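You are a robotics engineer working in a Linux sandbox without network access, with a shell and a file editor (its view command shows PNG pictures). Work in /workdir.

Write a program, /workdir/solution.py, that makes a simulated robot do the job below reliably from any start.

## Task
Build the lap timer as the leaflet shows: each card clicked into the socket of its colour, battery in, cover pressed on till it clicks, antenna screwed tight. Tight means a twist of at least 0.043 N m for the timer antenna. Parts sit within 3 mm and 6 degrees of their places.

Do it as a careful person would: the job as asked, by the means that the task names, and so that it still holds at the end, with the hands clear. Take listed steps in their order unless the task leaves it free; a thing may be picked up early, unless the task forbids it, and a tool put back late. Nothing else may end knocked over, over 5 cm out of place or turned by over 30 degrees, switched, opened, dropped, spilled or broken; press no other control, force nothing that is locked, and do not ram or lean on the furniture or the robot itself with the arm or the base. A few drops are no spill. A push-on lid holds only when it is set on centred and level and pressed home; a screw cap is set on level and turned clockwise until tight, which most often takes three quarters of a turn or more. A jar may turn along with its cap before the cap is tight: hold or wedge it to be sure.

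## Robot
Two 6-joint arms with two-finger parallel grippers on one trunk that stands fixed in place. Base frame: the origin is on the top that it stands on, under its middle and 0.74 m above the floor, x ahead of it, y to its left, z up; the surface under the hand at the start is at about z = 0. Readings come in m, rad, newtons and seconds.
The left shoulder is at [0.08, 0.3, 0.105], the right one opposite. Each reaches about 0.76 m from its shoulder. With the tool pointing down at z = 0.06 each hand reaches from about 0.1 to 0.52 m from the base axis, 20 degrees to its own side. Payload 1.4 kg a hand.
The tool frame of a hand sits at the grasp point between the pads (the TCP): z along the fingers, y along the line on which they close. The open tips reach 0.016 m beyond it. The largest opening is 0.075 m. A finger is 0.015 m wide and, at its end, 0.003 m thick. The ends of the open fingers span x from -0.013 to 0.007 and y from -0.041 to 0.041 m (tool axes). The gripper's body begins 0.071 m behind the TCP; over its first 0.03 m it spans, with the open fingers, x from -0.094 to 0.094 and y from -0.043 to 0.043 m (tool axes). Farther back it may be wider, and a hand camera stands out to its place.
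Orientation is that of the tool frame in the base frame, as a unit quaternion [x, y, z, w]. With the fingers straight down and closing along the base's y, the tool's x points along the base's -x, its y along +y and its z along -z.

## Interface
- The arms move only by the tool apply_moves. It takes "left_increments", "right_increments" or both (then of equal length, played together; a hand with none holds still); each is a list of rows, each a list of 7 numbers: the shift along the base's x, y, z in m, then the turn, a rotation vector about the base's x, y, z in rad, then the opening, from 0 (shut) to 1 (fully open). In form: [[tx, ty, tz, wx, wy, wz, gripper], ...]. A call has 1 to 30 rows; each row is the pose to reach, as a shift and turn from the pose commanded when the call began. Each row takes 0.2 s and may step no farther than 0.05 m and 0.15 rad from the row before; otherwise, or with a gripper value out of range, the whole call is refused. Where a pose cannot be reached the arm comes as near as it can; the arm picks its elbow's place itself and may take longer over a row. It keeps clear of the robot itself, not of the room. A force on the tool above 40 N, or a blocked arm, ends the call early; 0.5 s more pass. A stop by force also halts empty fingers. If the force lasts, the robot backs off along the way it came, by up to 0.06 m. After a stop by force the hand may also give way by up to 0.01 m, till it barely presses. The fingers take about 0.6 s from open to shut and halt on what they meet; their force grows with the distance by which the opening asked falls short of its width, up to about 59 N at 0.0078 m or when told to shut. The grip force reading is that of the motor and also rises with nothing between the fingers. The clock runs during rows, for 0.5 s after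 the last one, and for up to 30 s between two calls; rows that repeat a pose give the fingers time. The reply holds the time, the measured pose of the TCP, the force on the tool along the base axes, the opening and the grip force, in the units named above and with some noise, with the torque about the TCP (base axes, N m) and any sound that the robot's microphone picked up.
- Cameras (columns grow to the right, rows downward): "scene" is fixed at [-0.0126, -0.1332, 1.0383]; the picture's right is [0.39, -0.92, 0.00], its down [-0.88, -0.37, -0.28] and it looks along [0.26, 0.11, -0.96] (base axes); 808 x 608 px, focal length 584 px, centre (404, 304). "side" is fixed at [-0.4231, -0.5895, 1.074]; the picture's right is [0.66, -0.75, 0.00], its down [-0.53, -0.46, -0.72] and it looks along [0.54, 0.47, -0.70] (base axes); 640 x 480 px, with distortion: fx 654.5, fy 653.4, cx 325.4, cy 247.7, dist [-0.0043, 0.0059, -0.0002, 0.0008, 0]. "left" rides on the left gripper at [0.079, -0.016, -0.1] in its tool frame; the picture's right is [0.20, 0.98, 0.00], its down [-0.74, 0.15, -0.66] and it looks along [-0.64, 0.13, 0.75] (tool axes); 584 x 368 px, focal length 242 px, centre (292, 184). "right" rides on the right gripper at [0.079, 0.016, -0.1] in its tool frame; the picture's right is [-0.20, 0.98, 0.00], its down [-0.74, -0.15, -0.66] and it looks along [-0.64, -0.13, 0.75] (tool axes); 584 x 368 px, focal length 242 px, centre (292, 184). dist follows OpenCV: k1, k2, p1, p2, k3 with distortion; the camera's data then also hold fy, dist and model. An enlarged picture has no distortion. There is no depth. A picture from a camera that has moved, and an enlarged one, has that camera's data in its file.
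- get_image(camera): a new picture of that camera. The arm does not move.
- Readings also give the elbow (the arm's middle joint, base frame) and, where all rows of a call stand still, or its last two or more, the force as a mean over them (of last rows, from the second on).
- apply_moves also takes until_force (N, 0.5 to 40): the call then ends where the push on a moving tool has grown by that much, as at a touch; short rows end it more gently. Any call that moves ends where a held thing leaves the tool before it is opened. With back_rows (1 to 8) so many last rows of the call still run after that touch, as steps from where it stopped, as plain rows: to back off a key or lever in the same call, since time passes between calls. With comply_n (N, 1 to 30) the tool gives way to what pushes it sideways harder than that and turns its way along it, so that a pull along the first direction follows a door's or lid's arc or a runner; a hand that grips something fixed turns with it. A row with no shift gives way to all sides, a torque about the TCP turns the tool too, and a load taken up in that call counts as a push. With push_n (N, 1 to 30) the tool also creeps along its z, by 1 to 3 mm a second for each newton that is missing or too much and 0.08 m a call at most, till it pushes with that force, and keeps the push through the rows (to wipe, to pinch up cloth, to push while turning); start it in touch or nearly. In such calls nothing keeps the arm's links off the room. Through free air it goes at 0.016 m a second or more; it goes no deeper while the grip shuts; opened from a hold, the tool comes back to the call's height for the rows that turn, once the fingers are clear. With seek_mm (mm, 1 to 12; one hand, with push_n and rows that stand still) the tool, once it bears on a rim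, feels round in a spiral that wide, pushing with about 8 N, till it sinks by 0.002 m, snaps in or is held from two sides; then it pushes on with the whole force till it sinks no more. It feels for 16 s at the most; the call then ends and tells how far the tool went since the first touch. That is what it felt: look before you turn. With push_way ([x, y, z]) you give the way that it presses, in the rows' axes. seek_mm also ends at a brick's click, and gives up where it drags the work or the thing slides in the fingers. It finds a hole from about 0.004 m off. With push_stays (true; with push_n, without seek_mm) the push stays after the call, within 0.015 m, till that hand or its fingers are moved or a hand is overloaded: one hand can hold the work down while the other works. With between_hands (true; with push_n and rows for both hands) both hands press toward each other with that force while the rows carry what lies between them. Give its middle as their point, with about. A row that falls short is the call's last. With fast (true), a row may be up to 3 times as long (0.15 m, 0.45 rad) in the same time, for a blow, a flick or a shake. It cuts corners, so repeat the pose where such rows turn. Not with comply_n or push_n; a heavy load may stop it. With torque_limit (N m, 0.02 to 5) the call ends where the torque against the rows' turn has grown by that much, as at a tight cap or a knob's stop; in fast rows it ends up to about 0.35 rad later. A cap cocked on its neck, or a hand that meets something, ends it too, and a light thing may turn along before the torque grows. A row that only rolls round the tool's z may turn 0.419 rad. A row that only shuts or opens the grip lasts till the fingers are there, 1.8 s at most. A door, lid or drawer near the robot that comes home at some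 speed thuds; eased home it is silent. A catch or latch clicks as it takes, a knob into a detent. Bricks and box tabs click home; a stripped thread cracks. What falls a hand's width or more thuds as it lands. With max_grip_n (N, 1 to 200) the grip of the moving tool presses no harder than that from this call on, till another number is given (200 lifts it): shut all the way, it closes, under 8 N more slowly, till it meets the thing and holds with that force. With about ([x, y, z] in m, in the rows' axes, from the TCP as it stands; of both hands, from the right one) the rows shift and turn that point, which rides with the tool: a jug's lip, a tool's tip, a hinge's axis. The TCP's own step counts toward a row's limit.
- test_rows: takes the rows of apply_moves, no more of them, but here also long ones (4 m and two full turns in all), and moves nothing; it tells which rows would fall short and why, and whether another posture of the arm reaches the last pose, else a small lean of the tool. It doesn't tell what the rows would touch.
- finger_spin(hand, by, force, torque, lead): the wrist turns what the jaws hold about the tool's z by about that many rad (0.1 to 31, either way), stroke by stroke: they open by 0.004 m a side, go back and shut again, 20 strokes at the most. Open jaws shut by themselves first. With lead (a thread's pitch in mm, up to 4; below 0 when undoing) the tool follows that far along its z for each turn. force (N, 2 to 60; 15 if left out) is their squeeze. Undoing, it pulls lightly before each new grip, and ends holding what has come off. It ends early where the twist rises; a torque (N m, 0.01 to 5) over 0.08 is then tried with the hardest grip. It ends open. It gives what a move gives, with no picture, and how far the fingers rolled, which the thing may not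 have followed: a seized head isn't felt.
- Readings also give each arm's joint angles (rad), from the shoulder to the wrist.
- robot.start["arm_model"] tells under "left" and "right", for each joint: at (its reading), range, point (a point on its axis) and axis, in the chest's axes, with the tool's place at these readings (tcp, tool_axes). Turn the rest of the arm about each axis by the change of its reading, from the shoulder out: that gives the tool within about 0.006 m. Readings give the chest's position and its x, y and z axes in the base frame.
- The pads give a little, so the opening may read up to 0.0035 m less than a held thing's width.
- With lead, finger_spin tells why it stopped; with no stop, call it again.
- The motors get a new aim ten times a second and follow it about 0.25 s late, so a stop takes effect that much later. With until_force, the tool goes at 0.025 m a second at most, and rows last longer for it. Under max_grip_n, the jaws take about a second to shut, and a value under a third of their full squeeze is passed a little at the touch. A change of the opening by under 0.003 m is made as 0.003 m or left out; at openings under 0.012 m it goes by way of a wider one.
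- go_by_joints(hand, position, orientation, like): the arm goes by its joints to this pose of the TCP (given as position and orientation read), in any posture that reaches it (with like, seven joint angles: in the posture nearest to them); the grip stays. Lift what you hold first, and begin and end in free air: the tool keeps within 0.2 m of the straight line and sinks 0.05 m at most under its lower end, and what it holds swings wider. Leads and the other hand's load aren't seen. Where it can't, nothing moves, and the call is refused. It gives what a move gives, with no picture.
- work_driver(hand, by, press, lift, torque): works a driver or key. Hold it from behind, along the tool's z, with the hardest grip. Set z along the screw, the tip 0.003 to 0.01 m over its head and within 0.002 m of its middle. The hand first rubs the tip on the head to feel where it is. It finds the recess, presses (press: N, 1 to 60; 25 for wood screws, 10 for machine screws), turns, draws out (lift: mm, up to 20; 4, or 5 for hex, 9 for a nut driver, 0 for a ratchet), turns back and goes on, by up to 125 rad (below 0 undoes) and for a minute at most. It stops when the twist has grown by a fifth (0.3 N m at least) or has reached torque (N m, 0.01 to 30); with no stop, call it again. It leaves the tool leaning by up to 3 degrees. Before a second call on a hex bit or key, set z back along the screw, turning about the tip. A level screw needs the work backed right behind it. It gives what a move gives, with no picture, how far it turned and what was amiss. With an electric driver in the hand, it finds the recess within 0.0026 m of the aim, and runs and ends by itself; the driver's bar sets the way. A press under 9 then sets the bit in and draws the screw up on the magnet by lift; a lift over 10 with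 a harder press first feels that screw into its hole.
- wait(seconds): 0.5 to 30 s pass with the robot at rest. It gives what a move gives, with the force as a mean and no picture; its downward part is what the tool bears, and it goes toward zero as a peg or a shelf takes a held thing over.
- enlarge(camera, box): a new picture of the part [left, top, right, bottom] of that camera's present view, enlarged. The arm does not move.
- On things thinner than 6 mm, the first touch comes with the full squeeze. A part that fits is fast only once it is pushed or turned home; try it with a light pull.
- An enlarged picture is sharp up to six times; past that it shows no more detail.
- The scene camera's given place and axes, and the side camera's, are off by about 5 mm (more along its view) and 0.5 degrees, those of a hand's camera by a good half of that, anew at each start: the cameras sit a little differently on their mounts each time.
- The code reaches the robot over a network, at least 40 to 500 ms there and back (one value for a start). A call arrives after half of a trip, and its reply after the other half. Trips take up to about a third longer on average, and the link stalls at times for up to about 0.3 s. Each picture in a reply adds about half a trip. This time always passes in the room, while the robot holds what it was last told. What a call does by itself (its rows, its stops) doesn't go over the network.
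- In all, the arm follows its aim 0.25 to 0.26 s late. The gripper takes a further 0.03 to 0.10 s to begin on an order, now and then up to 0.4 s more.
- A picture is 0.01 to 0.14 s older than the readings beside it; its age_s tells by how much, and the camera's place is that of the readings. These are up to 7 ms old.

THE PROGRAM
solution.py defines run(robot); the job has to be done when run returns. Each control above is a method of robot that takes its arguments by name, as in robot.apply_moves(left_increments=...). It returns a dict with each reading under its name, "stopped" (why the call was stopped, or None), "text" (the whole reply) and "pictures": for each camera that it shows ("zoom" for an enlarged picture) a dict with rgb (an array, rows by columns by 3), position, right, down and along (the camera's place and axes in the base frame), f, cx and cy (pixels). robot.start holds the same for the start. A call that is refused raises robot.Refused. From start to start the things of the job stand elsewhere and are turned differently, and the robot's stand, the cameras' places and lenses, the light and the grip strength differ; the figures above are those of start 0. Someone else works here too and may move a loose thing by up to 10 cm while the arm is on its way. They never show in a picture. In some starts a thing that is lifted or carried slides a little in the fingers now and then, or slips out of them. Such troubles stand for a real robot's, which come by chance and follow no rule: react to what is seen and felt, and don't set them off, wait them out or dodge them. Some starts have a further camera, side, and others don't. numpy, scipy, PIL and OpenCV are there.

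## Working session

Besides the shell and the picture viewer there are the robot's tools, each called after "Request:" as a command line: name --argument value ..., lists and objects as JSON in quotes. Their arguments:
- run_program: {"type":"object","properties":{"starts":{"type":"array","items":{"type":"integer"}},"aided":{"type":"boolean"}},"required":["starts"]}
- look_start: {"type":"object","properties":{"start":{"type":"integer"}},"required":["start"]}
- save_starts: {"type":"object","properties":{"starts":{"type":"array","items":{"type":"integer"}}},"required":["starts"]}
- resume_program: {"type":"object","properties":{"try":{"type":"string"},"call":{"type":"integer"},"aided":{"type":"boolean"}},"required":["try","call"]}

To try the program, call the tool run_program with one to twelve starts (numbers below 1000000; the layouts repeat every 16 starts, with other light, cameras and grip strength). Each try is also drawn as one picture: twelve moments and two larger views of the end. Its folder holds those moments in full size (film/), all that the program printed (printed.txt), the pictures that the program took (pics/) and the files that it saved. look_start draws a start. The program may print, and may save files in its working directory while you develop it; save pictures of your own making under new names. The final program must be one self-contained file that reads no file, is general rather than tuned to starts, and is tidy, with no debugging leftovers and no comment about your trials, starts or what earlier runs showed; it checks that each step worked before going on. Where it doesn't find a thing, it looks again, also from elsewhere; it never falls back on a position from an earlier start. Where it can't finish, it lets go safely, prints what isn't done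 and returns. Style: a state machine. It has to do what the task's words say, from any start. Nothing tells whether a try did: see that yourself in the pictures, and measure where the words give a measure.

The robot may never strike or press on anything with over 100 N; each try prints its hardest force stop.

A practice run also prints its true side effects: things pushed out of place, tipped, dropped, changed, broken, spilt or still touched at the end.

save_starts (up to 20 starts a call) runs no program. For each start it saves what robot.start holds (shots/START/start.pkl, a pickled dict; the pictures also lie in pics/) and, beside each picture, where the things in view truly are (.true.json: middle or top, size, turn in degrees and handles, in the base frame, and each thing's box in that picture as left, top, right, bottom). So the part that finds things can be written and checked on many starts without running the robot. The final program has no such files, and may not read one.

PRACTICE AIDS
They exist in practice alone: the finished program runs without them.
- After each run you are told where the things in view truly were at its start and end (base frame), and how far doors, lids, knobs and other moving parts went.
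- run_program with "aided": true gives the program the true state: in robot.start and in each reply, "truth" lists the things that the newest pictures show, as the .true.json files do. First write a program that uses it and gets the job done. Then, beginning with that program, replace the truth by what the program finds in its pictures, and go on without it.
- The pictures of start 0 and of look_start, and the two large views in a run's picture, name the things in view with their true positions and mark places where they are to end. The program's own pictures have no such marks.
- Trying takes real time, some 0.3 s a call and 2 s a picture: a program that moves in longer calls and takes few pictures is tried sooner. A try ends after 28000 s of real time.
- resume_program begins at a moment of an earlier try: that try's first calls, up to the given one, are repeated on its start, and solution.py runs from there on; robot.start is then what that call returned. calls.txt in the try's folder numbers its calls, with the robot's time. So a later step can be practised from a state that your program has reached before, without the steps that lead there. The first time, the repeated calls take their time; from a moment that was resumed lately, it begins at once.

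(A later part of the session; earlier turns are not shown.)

```bash
cd /workdir/dev; cat s1a.txt s1b.txt
```

```text
0 [0.28 0.14] [50, 50]  |red L6 R10 |yel L6 R10 |gre L5 R10 |blu L6 R10 |whi L6 R10 |bat L10 |cov R6 L10 |ant L10 35s
1 [0.19 0.14] [50, 50]  |red L6 R10 |yel L6 R10 |gre R9 |blu R9t |whi R10 |bat L10 |cov R6 L10 |ant L10 54s
2 [0.19 0.24] [50, 50]  |red R10 |yel L6 R10 |gre L6 R10 |blu L6 R10 |whi L5t R10 |bat L10 |cov L8t |ant L10 114s
3 [0.24 0.3 ] [50, 50]  |red L6 R10 |yel L6 R10 |gre L1t R10 |blu L5 R10 |whi L6 R10 |bat L10 |cov L10 |ant L10 61s
4 [0.28 0.14] [50, 50]  |red R10 |yel R8t |gre R6 R10 |blu R10 |whi R10 |bat L10 |cov R6 L10 |ant L10 33s
5 [0.2  0.15] [50, 50]  |red L6 R10 |yel L6 R10 |gre L6 R10 |blu L6 R10 |whi R10 |bat R5t L10 |cov L10t |ant L10 64s
6 [0.29 0.12] [50, 50]  |red L6 R10 |yel R5t R10 |gre L5t R10 |blu L5t R10 |whi L6 R10 |bat L10t |cov R6 L10 |ant L10 32s
7 [0.24 0.29] [50, 50]  |red R10 |yel L5t R10 |gre !!no hand can get at the green card |blu R10 |whi L6 R10 |bat L9t |cov L10 |ant L10 32s
8 [0.24 0.18] [50, 50]  |red L6 R10 |yel R10 |gre R8t |blu L5 R10 |whi R10 |bat L10 |cov R6 L10 |ant L10 51s
9 [0.2  0.14] [50, 50]  |red L5t R10 |yel R10 |gre R9 |blu R10 |whi R5t L6 R10 |bat R6 L10 |cov L9t !!no free way for the right hand |ant L10 61s
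10 [0.18 0.14] [50, 50]  |red L6 R10 |yel R10 |gre L6 R10 |blu L6 R10 |whi R7t |bat L10 |cov R6 L10 |ant L10 49s
11 [0.19 0.14] [50, 50]  |red L6 R10 |yel L6 R10 |gre R8t |blu L6 R10 |whi L5 R10 |bat L10 |cov L10t |ant L10 68s
12 [0.29 0.14] [50, 50]  |red R10 |yel R9t |gre L5t R10 |blu R9 |whi R9t |bat L9t |cov R5 L10 |ant L10 41s
13 [0.31 0.14] [50, 50]  |red L5t R10 |yel R10 |gre L5t R10 |blu R9t |whi L6 R10 |bat R6t L10 |cov R6 L10 |ant L10 27s
14 [0.29 0.24] [50, 50]  |red L6 R10 |yel L5t R10 |gre L5t R10 |blu L6 R10 |whi R10 |bat L10 |cov R6 L10 |ant L10 39s
15 [0.24 0.3 ] [50, 50]  |red L6 R10 |yel L5t R10 |gre L6 R10 |blu L6 R10 |whi L6 R10 |bat L10 |cov L10 |ant L10 40s
```

Request:
run_program --starts '[4]'

```text
start 4: the program crashed; ended at 25 s after 19 calls; force stops 0; side effects: none; picture: runs/012_start4/film.png
truly, at the start (base frame, m): timer battery middle [0.164, 0.064, 0.011], turned 97.0 degrees; red receiver card middle [0.15, -0.002, 0.006], turned -23.0 degrees; yellow receiver card middle [0.442, -0.291, 0.006], turned -69.0 degrees; green receiver card middle [0.364, -0.118, 0.006], turned -153.0 degrees; blue receiver card middle [0.114, -0.147, 0.006], turned 47.0 degrees; white controller card middle [0.368, 0.007, 0.006], turned 105.0 degrees; timer cover middle [0.415, -0.19, 0.019], turned -3.0 degrees; timer antenna middle [0.417, 0.259, 0.045], turned -94.0 degrees; black thumb nut middle [0.325, -0.306, 0.11], turned -90.0 degrees; propeller guard middle [0.325, -0.388, 0.111], turned -90.0 degrees; spinner nut middle [0.325, -0.388, 0.086], turned -90.0 degrees; broken red propeller middle [0.334, -0.382, 0.071], turned -145.0 degrees; card holder middle [0.411, 0.164, 0.007], turned -94.0 degrees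; black thumb nut middle [0.325, -0.47, 0.11], turned -90.0 degrees; lap timer leaflet middle [0.579, 0.101, 0.133], turned -85.0 degrees; thrust rig leaflet middle [0.624, -0.52, 0.133], turned -90.0 degrees
truly, at the end (base frame, m): timer battery middle [0.164, 0.064, 0.011], turned 97.0 degrees; red receiver card middle [0.15, -0.002, 0.006], turned -23.0 degrees; yellow receiver card middle [0.442, -0.291, 0.006], turned -69.0 degrees; green receiver card middle [0.364, -0.118, 0.006], turned -153.0 degrees; blue receiver card middle [0.114, -0.147, 0.006], turned 47.0 degrees; white controller card middle [0.368, 0.007, 0.006], turned 105.0 degrees; timer cover middle [0.415, -0.19, 0.019], turned -3.0 degrees; timer antenna middle [0.417, 0.259, 0.045], turned -94.0 degrees; black thumb nut middle [0.325, -0.47, 0.11], turned -90.0 degrees; propeller guard middle [0.325, -0.388, 0.111], turned -90.0 degrees; card holder middle [0.411, 0.164, 0.007], turned -94.0 degrees; spinner nut middle [0.325, -0.388, 0.086], turned -90.0 degrees; broken red propeller middle [0.334, -0.382, 0.071], turned -145.0 degrees; black thumb nut middle [0.325, -0.306, 0.11], turned -90.0 degrees; lap timer leaflet middle [0.579, 0.101, 0.133], turned -85.0 degrees; green test propeller middle [0.272, -0.695, 0.023], turned -90.0 degrees
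Traceback (most recent call last):
  File "solution.py", line 1363, in run
    try: job.run()
         ~~~~~~~^^
  File "solution.py", line 1145, in run
    state = getattr(self, state.name.lower())()
  File "solution.py", line 1353, in g
    try: r = f(self)
             ~^^^^^^
  File "solution.py", line 1162, in calibrate
    self.eyes.calibrate()
    ~~~~~~~~~~~~~~~~~~~^^
  File "solution.py", line 906, in calibrate
    self.find_fingers(arm)
    ~~~~~~~~~~~~~~~~~^^^^^
  File "solution.py", line 886, in find_fingers
    close = camera.look(carry(arm.tool, [(0, y, z) for y in (-.055, .055) for z in (-.035, .025)]))
  File "solution.py", line 780, in look
    self.arm.read(reply)
    ~~~~~~~~~~~~~^^^^^^^
  File "solution.py", line 662, in read
    pose = frame(Rotation.from_quat(reply[f'{self.side}_orientation']).as_matrix(), reply[f'{self.side}_position'])
                                    ~~~~~^^^^^^^^^^^^^^^^^^^^^^^^^^^^
KeyError: 'left_orientation'
```

```bash
cd /workdir; ls; wc -l src/*.py dev/debug.py; cat build.sh; cat runs/012_start4/log.txt | head -80
```

```text
__pycache__
build.sh
dev
mont.py
pics
runs
shots
solution.py
src
start0
   92 src/p1_geometry.py
  255 src/p2_vision.py
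  150 src/p3_things.py
  250 src/p4_arms.py
  225 src/p5_eyes.py
  147 src/p6_plans.py
  190 src/p7_job.py
   55 dev/debug.py
 1364 total
#!/bin/sh
cd /workdir; cat src/p*.py > solution.py; [ "$1" = final ] || cat dev/debug.py >> solution.py; python3 -m py_compile solution.py && wc -l solution.py
SURVEY  t=0 real=0
      fit#0 [3] timer q 0.26 n 252 moved [  2.8  -5.  -12.2  -0.    0.2  -0.2] at [290.  142.8 -12.2]
      fit#1 [3] timer q 0.72 n 718 moved [ -2.9   4.8 -11.5   0.2  -0.6  -0.3] at [289.8 142.9 -11.5]
      fit#2 [4] holder q 0.89 n 89 moved [  4.  -11.5 -22.4   0.2   0.1   1.4] at [409.3 165.5 -22.4]
      fit#3 [5] red card q 0.86 n 134 moved [  5.3   1.7 -17.   -0.    0.1   6.5] at [142.4   1.9 -11.5]
      fit#4 [5] red card q 0.88 n 137 moved [ 1.7  0.8 -6.2  1.1  0.8  0.3] at [144.3   1.9 -17.7]
      fit#5 [6] yellow card q 0.88 n 137 moved [  6.8   8.1 -18.   -0.2   0.1   5.6] at [ 436.6 -286.5  -12.5]
      fit#6 [6] yellow card q 0.88 n 137 moved [ 0.7  0.7 -1.7 -0.8  0.2 -0.2] at [ 437.5 -286.9  -14.2]
      fit#7 [7] green card q 0.99 n 155 moved [  6.4  -6.5 -20.2   0.1   0.2  -2.8] at [ 357.8 -118.4  -14.7]
      fit#8 [7] green card q 0.99 n 155 moved [ 0.7 -0.6 -2.   0.4  1.3 -0.1] at [ 358.7 -118.7  -16.7]
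      fit#9 [8] blue card q 0.92 n 143 moved [ -1.9   5.  -19.2  -0.1   0.    1.8] at [ 112.9 -142.2  -13.7]
      fit#10 [8] blue card q 0.91 n 142 moved [-0.3  0.7 -2.5 -0.3  0.6  0.1] at [ 113.6 -142.5  -16.1]
      fit#11 [9] white card q 0.85 n 147 moved [ -2.1  -8.4 -19.7   0.3   0.   -0.4] at [365.7   5.1 -14.2]
      fit#12 [9] white card q 0.85 n 147 moved [-0.2 -0.4 -0.8  0.7  0.5 -0.1] at [366.1   5.1 -15. ]
      fit#13 [10] battery q 0.86 n 166 moved [ -1.4  -5.9 -19.6  -0.3   0.4  -8.2] at [161.1  66.4  -8.6]
      fit#14 [10] battery q 0.86 n 165 moved [-0.  -0.1 -0.4 -0.8  0.1 -0. ] at [161.2  66.4  -9. ]
      fit#15 [11] cover q 0.90 n 693 moved [ -7.1   1.5 -13.3   0.3  -0.5   1.8] at [ 409.  -188.1    5.2]
      fit#16 [11] cover q 0.90 n 691 moved [ 0.5 -0.1  0.9  0.3 -0.1 -0. ] at [ 408.5 -188.     6.1]
      fit#17 [12] antenna q 0.04 n 5 moved [ 2.6  0.4  2.5  0.  -0.  -0. ] at [ 313.6 -414.6   47.5]
      fit#18 [12] antenna q 0.05 n 6 moved [ 0.5  0.8 -0.6  0.3  0.1 -0.4] at [ 314.1 -413.8   46.9]
      fit#19 [13] antenna q 0.11 n 15 moved [ 2.2  0.   2.3 -0.  -0.   0.5] at [ 352.  -342.7   47.3]
      fit#20 [13] antenna q 0.10 n 13 moved [ 0.5  0.5  0.1 -1.2  0.4  0.4] at [ 352.5 -342.2   47.4]
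      fit#21 [14] antenna q 0.82 n 111 moved [ 0.6  0.  -5.  -0.  -0.1  2.3] at [406.6 259.   40. ]
      fit#22 [14] antenna q 0.83 n 109 moved [ 2.4  0.7 -3.8  0.2 -0.7  5.8] at [409.  259.8  36.2]
  things [('timer', [285.0, 142.0, 1.0]), ('holder', [398.0, 163.0, 0.0]), ('red card', [137.0, 2.0, 6.0]), ('yellow card', [427.0, -282.0, 6.0]), ('green card', [348.0, -116.0, 6.0]), ('blue card', [107.0, -140.0, 6.0]), ('white card', [356.0, 6.0, 6.0]), ('battery', [155.0, 66.0, 11.0]), ('cover', [402.0, -186.0, 19.0]), ('antenna', [404.0, 258.0, 45.0]), ('thrust rig', [312.0, -380.0, 100.0]), ('leaflet', [478.0, 92.0, 0.0]), ('leaflet', [502.0, -468.0, 0.0])]
CALIBRATE  t=6 real=43
  !! KeyError('left_orientation')
end real 49
```

```bash
cd /workdir; cat src/p1*.py src/p2*.py
```

```text
"""Builds the lap timer: five cards, battery, cover and antenna.

Things are found by matching their shapes to the pictures. The cards lie flat, so the right hand picks
each one up by its edges and gives it to the left hand, which fits every part. A part that the proper
hand cannot take where it lies is first laid down elsewhere. Job, at the end, is the state machine.

Poses are 4 x 4 matrices in metres; shapes are written in millimetres.
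"""
import enum
import itertools
from collections import Counter, namedtuple

import cv2
import numpy as np
from scipy.optimize import least_squares
from scipy.spatial import ConvexHull
from scipy.spatial.transform import Rotation

# ---------------------------------------------------------------------------------------- geometry

MM = 1e-3
DEG = np.pi / 180
X, Y, Z = range(3)


def frame(axes=np.eye(3), origin=(0, 0, 0)):
    pose = np.eye(4)
    pose[:3, :3], pose[:3, 3] = axes, origin
    return pose


def shift(x=0., y=0., z=0.):
    """A translation given in millimetres."""
    return frame(origin=(x * MM, y * MM, z * MM))


def turn(axis, angle):
    """A rotation about X, Y or Z, or a stack of them for an array of angles."""
    i, j = (axis + 1) % 3, (axis + 2) % 3
    pose = np.tile(np.eye(4), np.shape(angle) + (1, 1))
    pose[..., i, i] = pose[..., j, j] = np.cos(angle)
    pose[..., j, i], pose[..., i, j] = np.sin(angle), -np.sin(angle)
    return pose


def inv(pose):
    return frame(pose[:3, :3].T, -pose[:3, :3].T @ pose[:3, 3])


def carry(pose, points):
    return np.asarray(points) @ np.swapaxes(pose[..., :3, :3], -1, -2) + (
        pose[:3, 3] if pose.ndim == 2 else pose[:, None, :3, 3])


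def twist(six):
    """The pose for a shift and a rotation vector."""
    return frame(Rotation.from_rotvec(six[3:]).as_matrix(), six[:3])


def untwist(pose):
    return np.r_[pose[:3, 3], Rotation.from_matrix(pose[:3, :3]).as_rotvec()]


def apart(a, b):
    """Distance and angle between two poses."""
    six = untwist(inv(a) @ b)
    return np.linalg.norm(six[:3]), np.linalg.norm(six[3:])


def blend(a, b, share):
    return a @ twist(share * untwist(inv(a) @ b))


def levelled(pose, height):
    """The pose stood exactly on whichever of its axes is nearest to upright, at the given height."""
    up = pose[:3, np.abs(pose[Z, :3]).argmax()]
    up = up * np.sign(up[Z])
    axis = np.cross(up, (0, 0, 1))
    lean = Rotation.from_rotvec(axis / np.sinc(np.arccos(min(up[Z], 1)) / np.pi)).as_matrix()
    return frame(lean @ pose[:3, :3], (*pose[:2, 3], height))


def heading(pose, up):
    """The compass direction of a pose that has the given axis upright."""
    axis = pose[:3, Y if up == X else X]
    return np.arctan2(axis[Y], axis[X])


def ramp(value, low, high):
    return np.clip((value - low) / (high - low), 0, 1)


# ------------------------------------------------------------------------------------------ vision

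BENCH = np.array([170., 140., 105.])  # every camera is balanced so that the wood has this colour
HUES = {  # paint: hue in degrees, tolerance, least saturation
    'wood': (57, 18, .11), 'red': (-3, 22, .2), 'orange': (45, 24, .28), 'yellow': (80, 17, .27), 'gold': (75, 22, .27),
    'green': (145, 30, .15), 'board': (150, 45, .08), 'blue': (-128, 30, .15), 'purple': (-58, 30, .15)}
NEUTRALS = {  # paint: brightness relative to the wood where it begins and is sure, most saturation
    'black': (.8, .55, .16), 'white': (.6, .95, .135), 'grey': (.4, .6, .105)}

Fit = namedtuple('Fit', 'pose quality support')


def tints(rgb):
    r, g, b = np.moveaxis(rgb + 8, -1, 0)
    return (r - g) / (r + g), (g - b) / (g + b)


def likeness(rgb, paint):
    """How well balanced colours match a paint, from 0 to 1."""
    u, v = tints(rgb)
    saturation = np.hypot(u, v)
    if paint in NEUTRALS:
        begins, sure, most = NEUTRALS[paint]
        return ramp(rgb.mean(-1) / BENCH.mean(), begins, sure) * ramp(saturation, most + .03, most - .03)
    hue, tolerance, least = HUES[paint]
    off = np.abs((np.arctan2(v, u) / DEG - hue + 180) % 360 - 180)
    return ramp(off, tolerance + 8, tolerance - 4) * ramp(saturation, least - .04, least + .06)


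def white_balance(pictures):
    """Channel gains for one camera, from the wood in its pictures."""
    rgb = np.vstack([picture['rgb'][::3, ::3].reshape(-1, 3) for picture in pictures]).astype(float)
    u, v = tints(rgb)
    wood = (np.abs(u - .08) < .07) & (np.abs(v - .14) < .07) & (rgb[:, 1] > 60)
    return BENCH / np.median(rgb[wood], 0) if wood.sum() > 500 else np.ones(3)


class Solid:
    """A convex piece of one paint: the hull of its corners, rounded outward by a radius."""

    def __init__(self, corners, paint, radius=0., outlined=True):
        self.corners, self.paint, self.radius = np.array(corners, float) * MM, paint, radius * MM
        hull = ConvexHull(self.corners)
        _, first, face = np.unique(hull.equations.round(5), axis=0, return_index=True, return_inverse=True)
        face = face.ravel()
        self.planes = hull.equations[first]
        self.edges = [(*self.corners[np.delete(triangle, k)], self.planes[face[i], :3], self.planes[face[j], :3])
                      for i, (triangle, near) in enumerate(zip(hull.simplices, hull.neighbors))
                      for k, j in enumerate(near) if outlined and j > i and face[i] != face[j]]


def box(x, y, z, paint, radius=0., outlined=True):
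    spans = [(min(span) + radius, max(span) - radius) for span in (x, y, z)]
    return Solid(list(itertools.product(*spans)), paint, radius, outlined)


def lathe(profile, paint, radius=0., x=0., sides=16, outlined=True):
    """A round piece about an upright axis, from (radius, height) pairs."""
    angles = np.arange(sides) * 2 * np.pi / sides
    return Solid([(x + r * np.cos(a), r * np.sin(a), z) for r, z in profile for a in angles], paint, radius, outlined)


class Shape:
    """What a thing looks like. The paint of its first solid is the one that is searched for."""

    def __init__(self, solids):
        self.solids = solids
        self.paints = np.array([solid.paint for solid in solids] + [''])
        self.corners = np.vstack([solid.corners for solid in solids])
        rows = []
        for k, solid in enumerate(solids):
            for a, b, left, right in solid.edges:
                length = np.linalg.norm(b - a)
                count = min(int(length / (1.2 * MM)), 24)
                rows += [(*(a + (b - a) * (i + 1) / (count + 1)), *((b - a) / length), *left, *right, solid.radius, k)
                         for i in range(count)]
        rows = np.reshape(rows, (-1, 14))
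        self.points, self.along, self.left, self.right = np.split(rows[:, :12], 4, axis=1)
        self.radius, self.owner = rows[:, 12:13], rows[:, 13].astype(int)

    def cast(self, eye, points, grow=0.):
        """For rays from the eye through points: the solid hit first (or -1) and where (1 is at the point)."""
        rays = points - eye
        first, which = np.full(len(points), np.inf), np.full(len(points), -1)
        for k, solid in enumerate(self.solids):
            slope = rays @ solid.planes[:, :3].T
            gap = .75 * solid.radius + grow - solid.planes[:, 3] - solid.planes[:, :3] @ eye
            cut = gap / np.where(np.abs(slope) < 1e-12, 1e-12, slope)
            enter, leave = np.where(slope < 0, cut, -np.inf).max(1), np.where(slope >= 0, cut, np.inf).min(1)
            hit = (enter < leave) & (enter > 0) & (enter < first)
            first[hit], which[hit] = enter[hit], k
        return which, first

    def outline(self, eye):
        """Points at which one paint ends as seen from the eye: place, tangent, normal and the two paints."""
        rays = self.points - eye
        i = np.nonzero(np.sum(rays * self.left, 1) * np.sum(rays * self.right, 1) < 0)[0]
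        out = np.cross(self.along[i], rays[i])
        out *= (np.sign(np.sum(out * (self.left[i] + self.right[i]), 1)) / np.linalg.norm(out, axis=1))[:, None]
        points = self.points[i] + out * self.radius[i]
        inner = self.cast(eye, points - out * (.5 * MM + .25 * self.radius[i]))[0]
        outer = self.cast(eye, points + out * .6 * MM)[0]
        shown = (inner == self.owner[i]) & (self.paints[inner] != self.paints[outer])
        return [a[shown] for a in (points, self.along[i], out, self.paints[inner], self.paints[outer])]


class View:
    """A picture with its camera's pose. Screens (shape, pose in the camera, margin) hide parts of it."""

    def __init__(self, picture, gains, pose, screens=()):
        self.rgb = cv2.GaussianBlur((picture['rgb'] * gains).astype(np.float32), (0, 0), .8)
        self.focal = np.array([picture['f'], picture.get('fy') or picture['f']])
        self.centre = np.array([picture['cx'], picture['cy']])
        self.size = np.array(self.rgb.shape[1::-1])
        self.pose, self.screens = pose, list(screens)

    def pixel(self, seen):
        """Where points in the camera's frame lie in the picture."""
        return self.centre + self.focal * seen[..., :2] / np.maximum(seen[..., 2:], MM)

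    def shows(self, pixels, border=2):
        return np.all((pixels > border) & (pixels < self.size - border), -1)

    def colours(self, pixels):
        pixels = np.clip(pixels - .5, -10, 10000).astype(np.float32)
        return cv2.remap(self.rgb, pixels[..., 0], pixels[..., 1], cv2.INTER_LINEAR, borderMode=cv2.BORDER_REPLICATE)


def camera_pose(picture):
    axes = np.array([picture['right'], picture['down'], picture['along']]).T
    return frame(Rotation.from_matrix(axes).as_matrix(), picture['position'])


def measure_edges(view, shape, pose, reach, others):
    """Looks across the expected outline for the real one. Gives, for each point, how it moves with the
    pose (pixels per twist), how far off it is (pixels), how clear it is, and the pixels per metre."""
    placed = inv(view.pose) @ pose
    points, along, out, inner, outer = shape.outline(inv(placed)[:3, 3])
    seen = carry(placed, points)
    keep = view.shows(view.pixel(seen), 4) & (seen[:, Z] > 20 * MM)
    for screen, place, margin in view.screens + [(s, inv(view.pose) @ p, .5 * MM) for s, p in others]:
        keep &= screen.cast(inv(place)[:3, 3], carry(inv(place), seen), margin)[1] > 1
    if keep.sum() < 6:
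        return None
    points, along, out, inner, outer, seen = (a[keep] for a in (points, along, out, inner, outer, seen))
    pixels = view.pixel(seen)
    tangent = view.pixel(carry(placed, points + .1 * MM * along)) - pixels
    tangent /= np.linalg.norm(tangent, axis=1, keepdims=True) + 1e-12
    normal = tangent @ [[0, 1], [-1, 0]]
    normal *= np.sign(np.sum(normal * (view.pixel(carry(placed, points + .1 * MM * out)) - pixels), 1))[:, None]

    scale = view.focal[0] / np.median(seen[:, Z])
    far = int(np.clip(reach * scale, 3, 60))
    steps = np.arange(-far - 3, far + 4)
    lines = pixels[:, None] + normal[:, None] * steps[:, None]
    rgb = np.mean([view.colours(lines + k * tangent[:, None]) for k in (-1.5, 0, 1.5)], 0)
    contrast = np.linalg.norm(rgb[:, 3:-1] - rgb[:, 1:-3], axis=-1)
    before, after = (rgb[:, :-6] + rgb[:, 1:-5]) / 2, (rgb[:, 6:] + rgb[:, 5:-1]) / 2
    here = contrast[:, 1:-1]
    clear = np.minimum(here / (12 + .12 * before.mean(-1)), 1) * view.shows(lines[:, 3:-3])
    clear *= (here >= contrast[:, :-2]) & (here > contrast[:, 2:])
    for paint in set(inner):
        k = inner == paint
        clear[k] *= likeness(before[k], paint) * (1 - .85 * likeness(after[k], paint))
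    for paint in set(outer) - {''}:
        k = outer == paint
        clear[k] *= .4 + .6 * likeness(after[k], paint)
    i, j = np.arange(len(points)), np.argmax(clear * np.exp(-.5 * (steps[3:-3] / far) ** 2) * (1 + here / 200), 1)
    a, b, c = (contrast[i, j + k] for k in range(3))
    off = steps[3:-3][j] + np.clip(.5 * (a - c) / np.minimum(a - 2 * b + c, -1e-6), -.5, .5)

    pull = np.c_[normal, -np.sum(normal * seen[:, :2], 1) / seen[:, Z]] * view.focal[0] / seen[:, 2:] @ placed[:3, :3]
    return np.c_[pull, np.cross(points, pull)], off, clear[i, j], np.full(len(off), scale)


def fit(views, shape, guess, freedom, reaches=(4, 3, 2, 1.2, .8, .8), others=()):
    """Moves a shape until its outline matches the views. Freedom is the doubt about the guess along and
    about its own axes (mm, degrees), reaches how far each round looks (mm), others what may hide it."""
    pose, stiffness = guess, (np.array(freedom) * np.repeat([MM, DEG], 3)) ** -2.
    for reach in reaches:
        found = [measure_edges(view, shape, pose, reach * MM, others) for view in views]
        if not any(found):
            return Fit(guess, 0., 0)
        slope, off, clear, scale = (np.concatenate(a) for a in zip(*filter(None, found)))
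        drift, step = untwist(inv(guess) @ pose), np.zeros(6)
        for width in np.geomspace(max(.7 * reach, .2), .2, 6):
            noise = np.maximum(.7, width * MM * scale)
            weight = clear / (1 + ((off - slope @ step) / noise) ** 2) ** 2 / (2 * noise) ** 2
            step = np.linalg.solve(slope.T @ (slope * weight[:, None]) + np.diag(stiffness),
                                   slope.T @ (weight * off) - stiffness * drift)
        pose = pose @ twist(step)
    good = (clear > .15) & (np.abs(off - slope @ step) < np.maximum(1.2, .35 * MM * scale))
    return Fit(pose, good.mean(), int(good.sum()))


def grid(half, cell):
    xs, ys = np.meshgrid(*(np.arange(-round(h / cell), round(h / cell) + 1) * cell for h in half))
    return np.stack([xs, ys, 0 * xs], -1)


def match_tile(view, shape, centre, half, attitudes, cell):
    """Slides the shape over a level patch. Gives for each place its best score, attitude and position."""
    eye = view.pose[:3, 3] - centre

    def shadow(points):
        return (eye + (points - eye) * eye[Z] / np.maximum(eye[Z] - points[:, Z:], 20 * MM))[:, :2]

    rim = max(round(6 * MM / cell), 3)
    extent = np.max([np.abs(shadow(carry(attitude, shape.corners))).max(0) for attitude in attitudes], 0)
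    columns, rows = (np.minimum(extent, .4) / cell).astype(int) + rim + 2
    area = grid(half + cell * np.array([columns, rows]), cell) + centre
    seen = carry(inv(view.pose), area)
    rgb, shown = view.colours(view.pixel(seen)), view.shows(view.pixel(seen)) & (seen[..., Z] > 20 * MM)
    paints = list(dict.fromkeys(shape.paints[:-1]))
    maps = [(likeness(rgb, paint) * shown).astype(np.float32) for paint in paints + ['wood']]
    if maps[0].sum() < 10:
        return None

    def share(evidence, mask):
        return cv2.matchTemplate(evidence, (mask / max(mask.sum(), 1)).astype(np.float32), cv2.TM_CCORR)

    scores = []
    for attitude in attitudes:
        stencil = np.zeros((2 * rows + 1, 2 * columns + 1), np.uint8)
        for solid in sorted(shape.solids, key=lambda solid: attitude[Z, :3] @ solid.corners.mean(0)):
            hull = cv2.convexHull((16 * (shadow(carry(attitude, solid.corners)) / cell + (columns, rows))).astype(np.int32))
            cv2.fillConvexPoly(stencil, hull, 1 + paints.index(solid.paint), shift=4)
        around = cv2.dilate(stencil, np.ones((2 * rim + 1,) * 2)).astype(bool) & ~cv2.dilate(stencil, None).astype(bool)
        score = share(maps[0], stencil == 1) * (1 - share(maps[0], around)) * (.2 + .8 * share(maps[-1], around))
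        others = [k for k in range(1, len(paints)) if np.any(stencil == k + 1)]
        if others:
            score *= .3 + .7 * np.mean([share(maps[k], stencil == k + 1) for k in others], 0)
        scores.append(score)
    return np.max(scores, 0).ravel(), np.argmax(scores, 0).ravel(), area[rows:-rows, columns:-columns].reshape(-1, 3)


def search(view, shape, region, height, attitudes, cell, keep=1, spacing=15 * MM):
    """The best (score, pose) pairs for a shape whose origin lies at a height within a region (low, high)."""
    low, high = np.array(region, float)
    depth = max(np.abs(carry(attitude, shape.corners)[:, Z]).max() for attitude in attitudes)
    counts = np.ceil((high - low) / max(3 * cell * (view.pose[Z, 3] - height) / depth, .1)).astype(int)
    half = (high - low) / counts / 2
    centres = [np.r_[low + half * (2 * np.array(k) + 1), height] for k in np.ndindex(*counts)]
    tiles = list(filter(None, (match_tile(view, shape, centre, half, attitudes, cell) for centre in centres)))
    if not tiles:
        return []
    scores, chosen, places = (np.concatenate(a) for a in zip(*tiles))
    found = []
    while len(found) < keep and scores.max() > .04:
        best = scores.argmax()
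        found.append((scores[best], frame(attitudes[chosen[best]][:3, :3], places[best])))
        scores[np.linalg.norm(places - places[best], axis=1) < spacing] = 0
    return found
```

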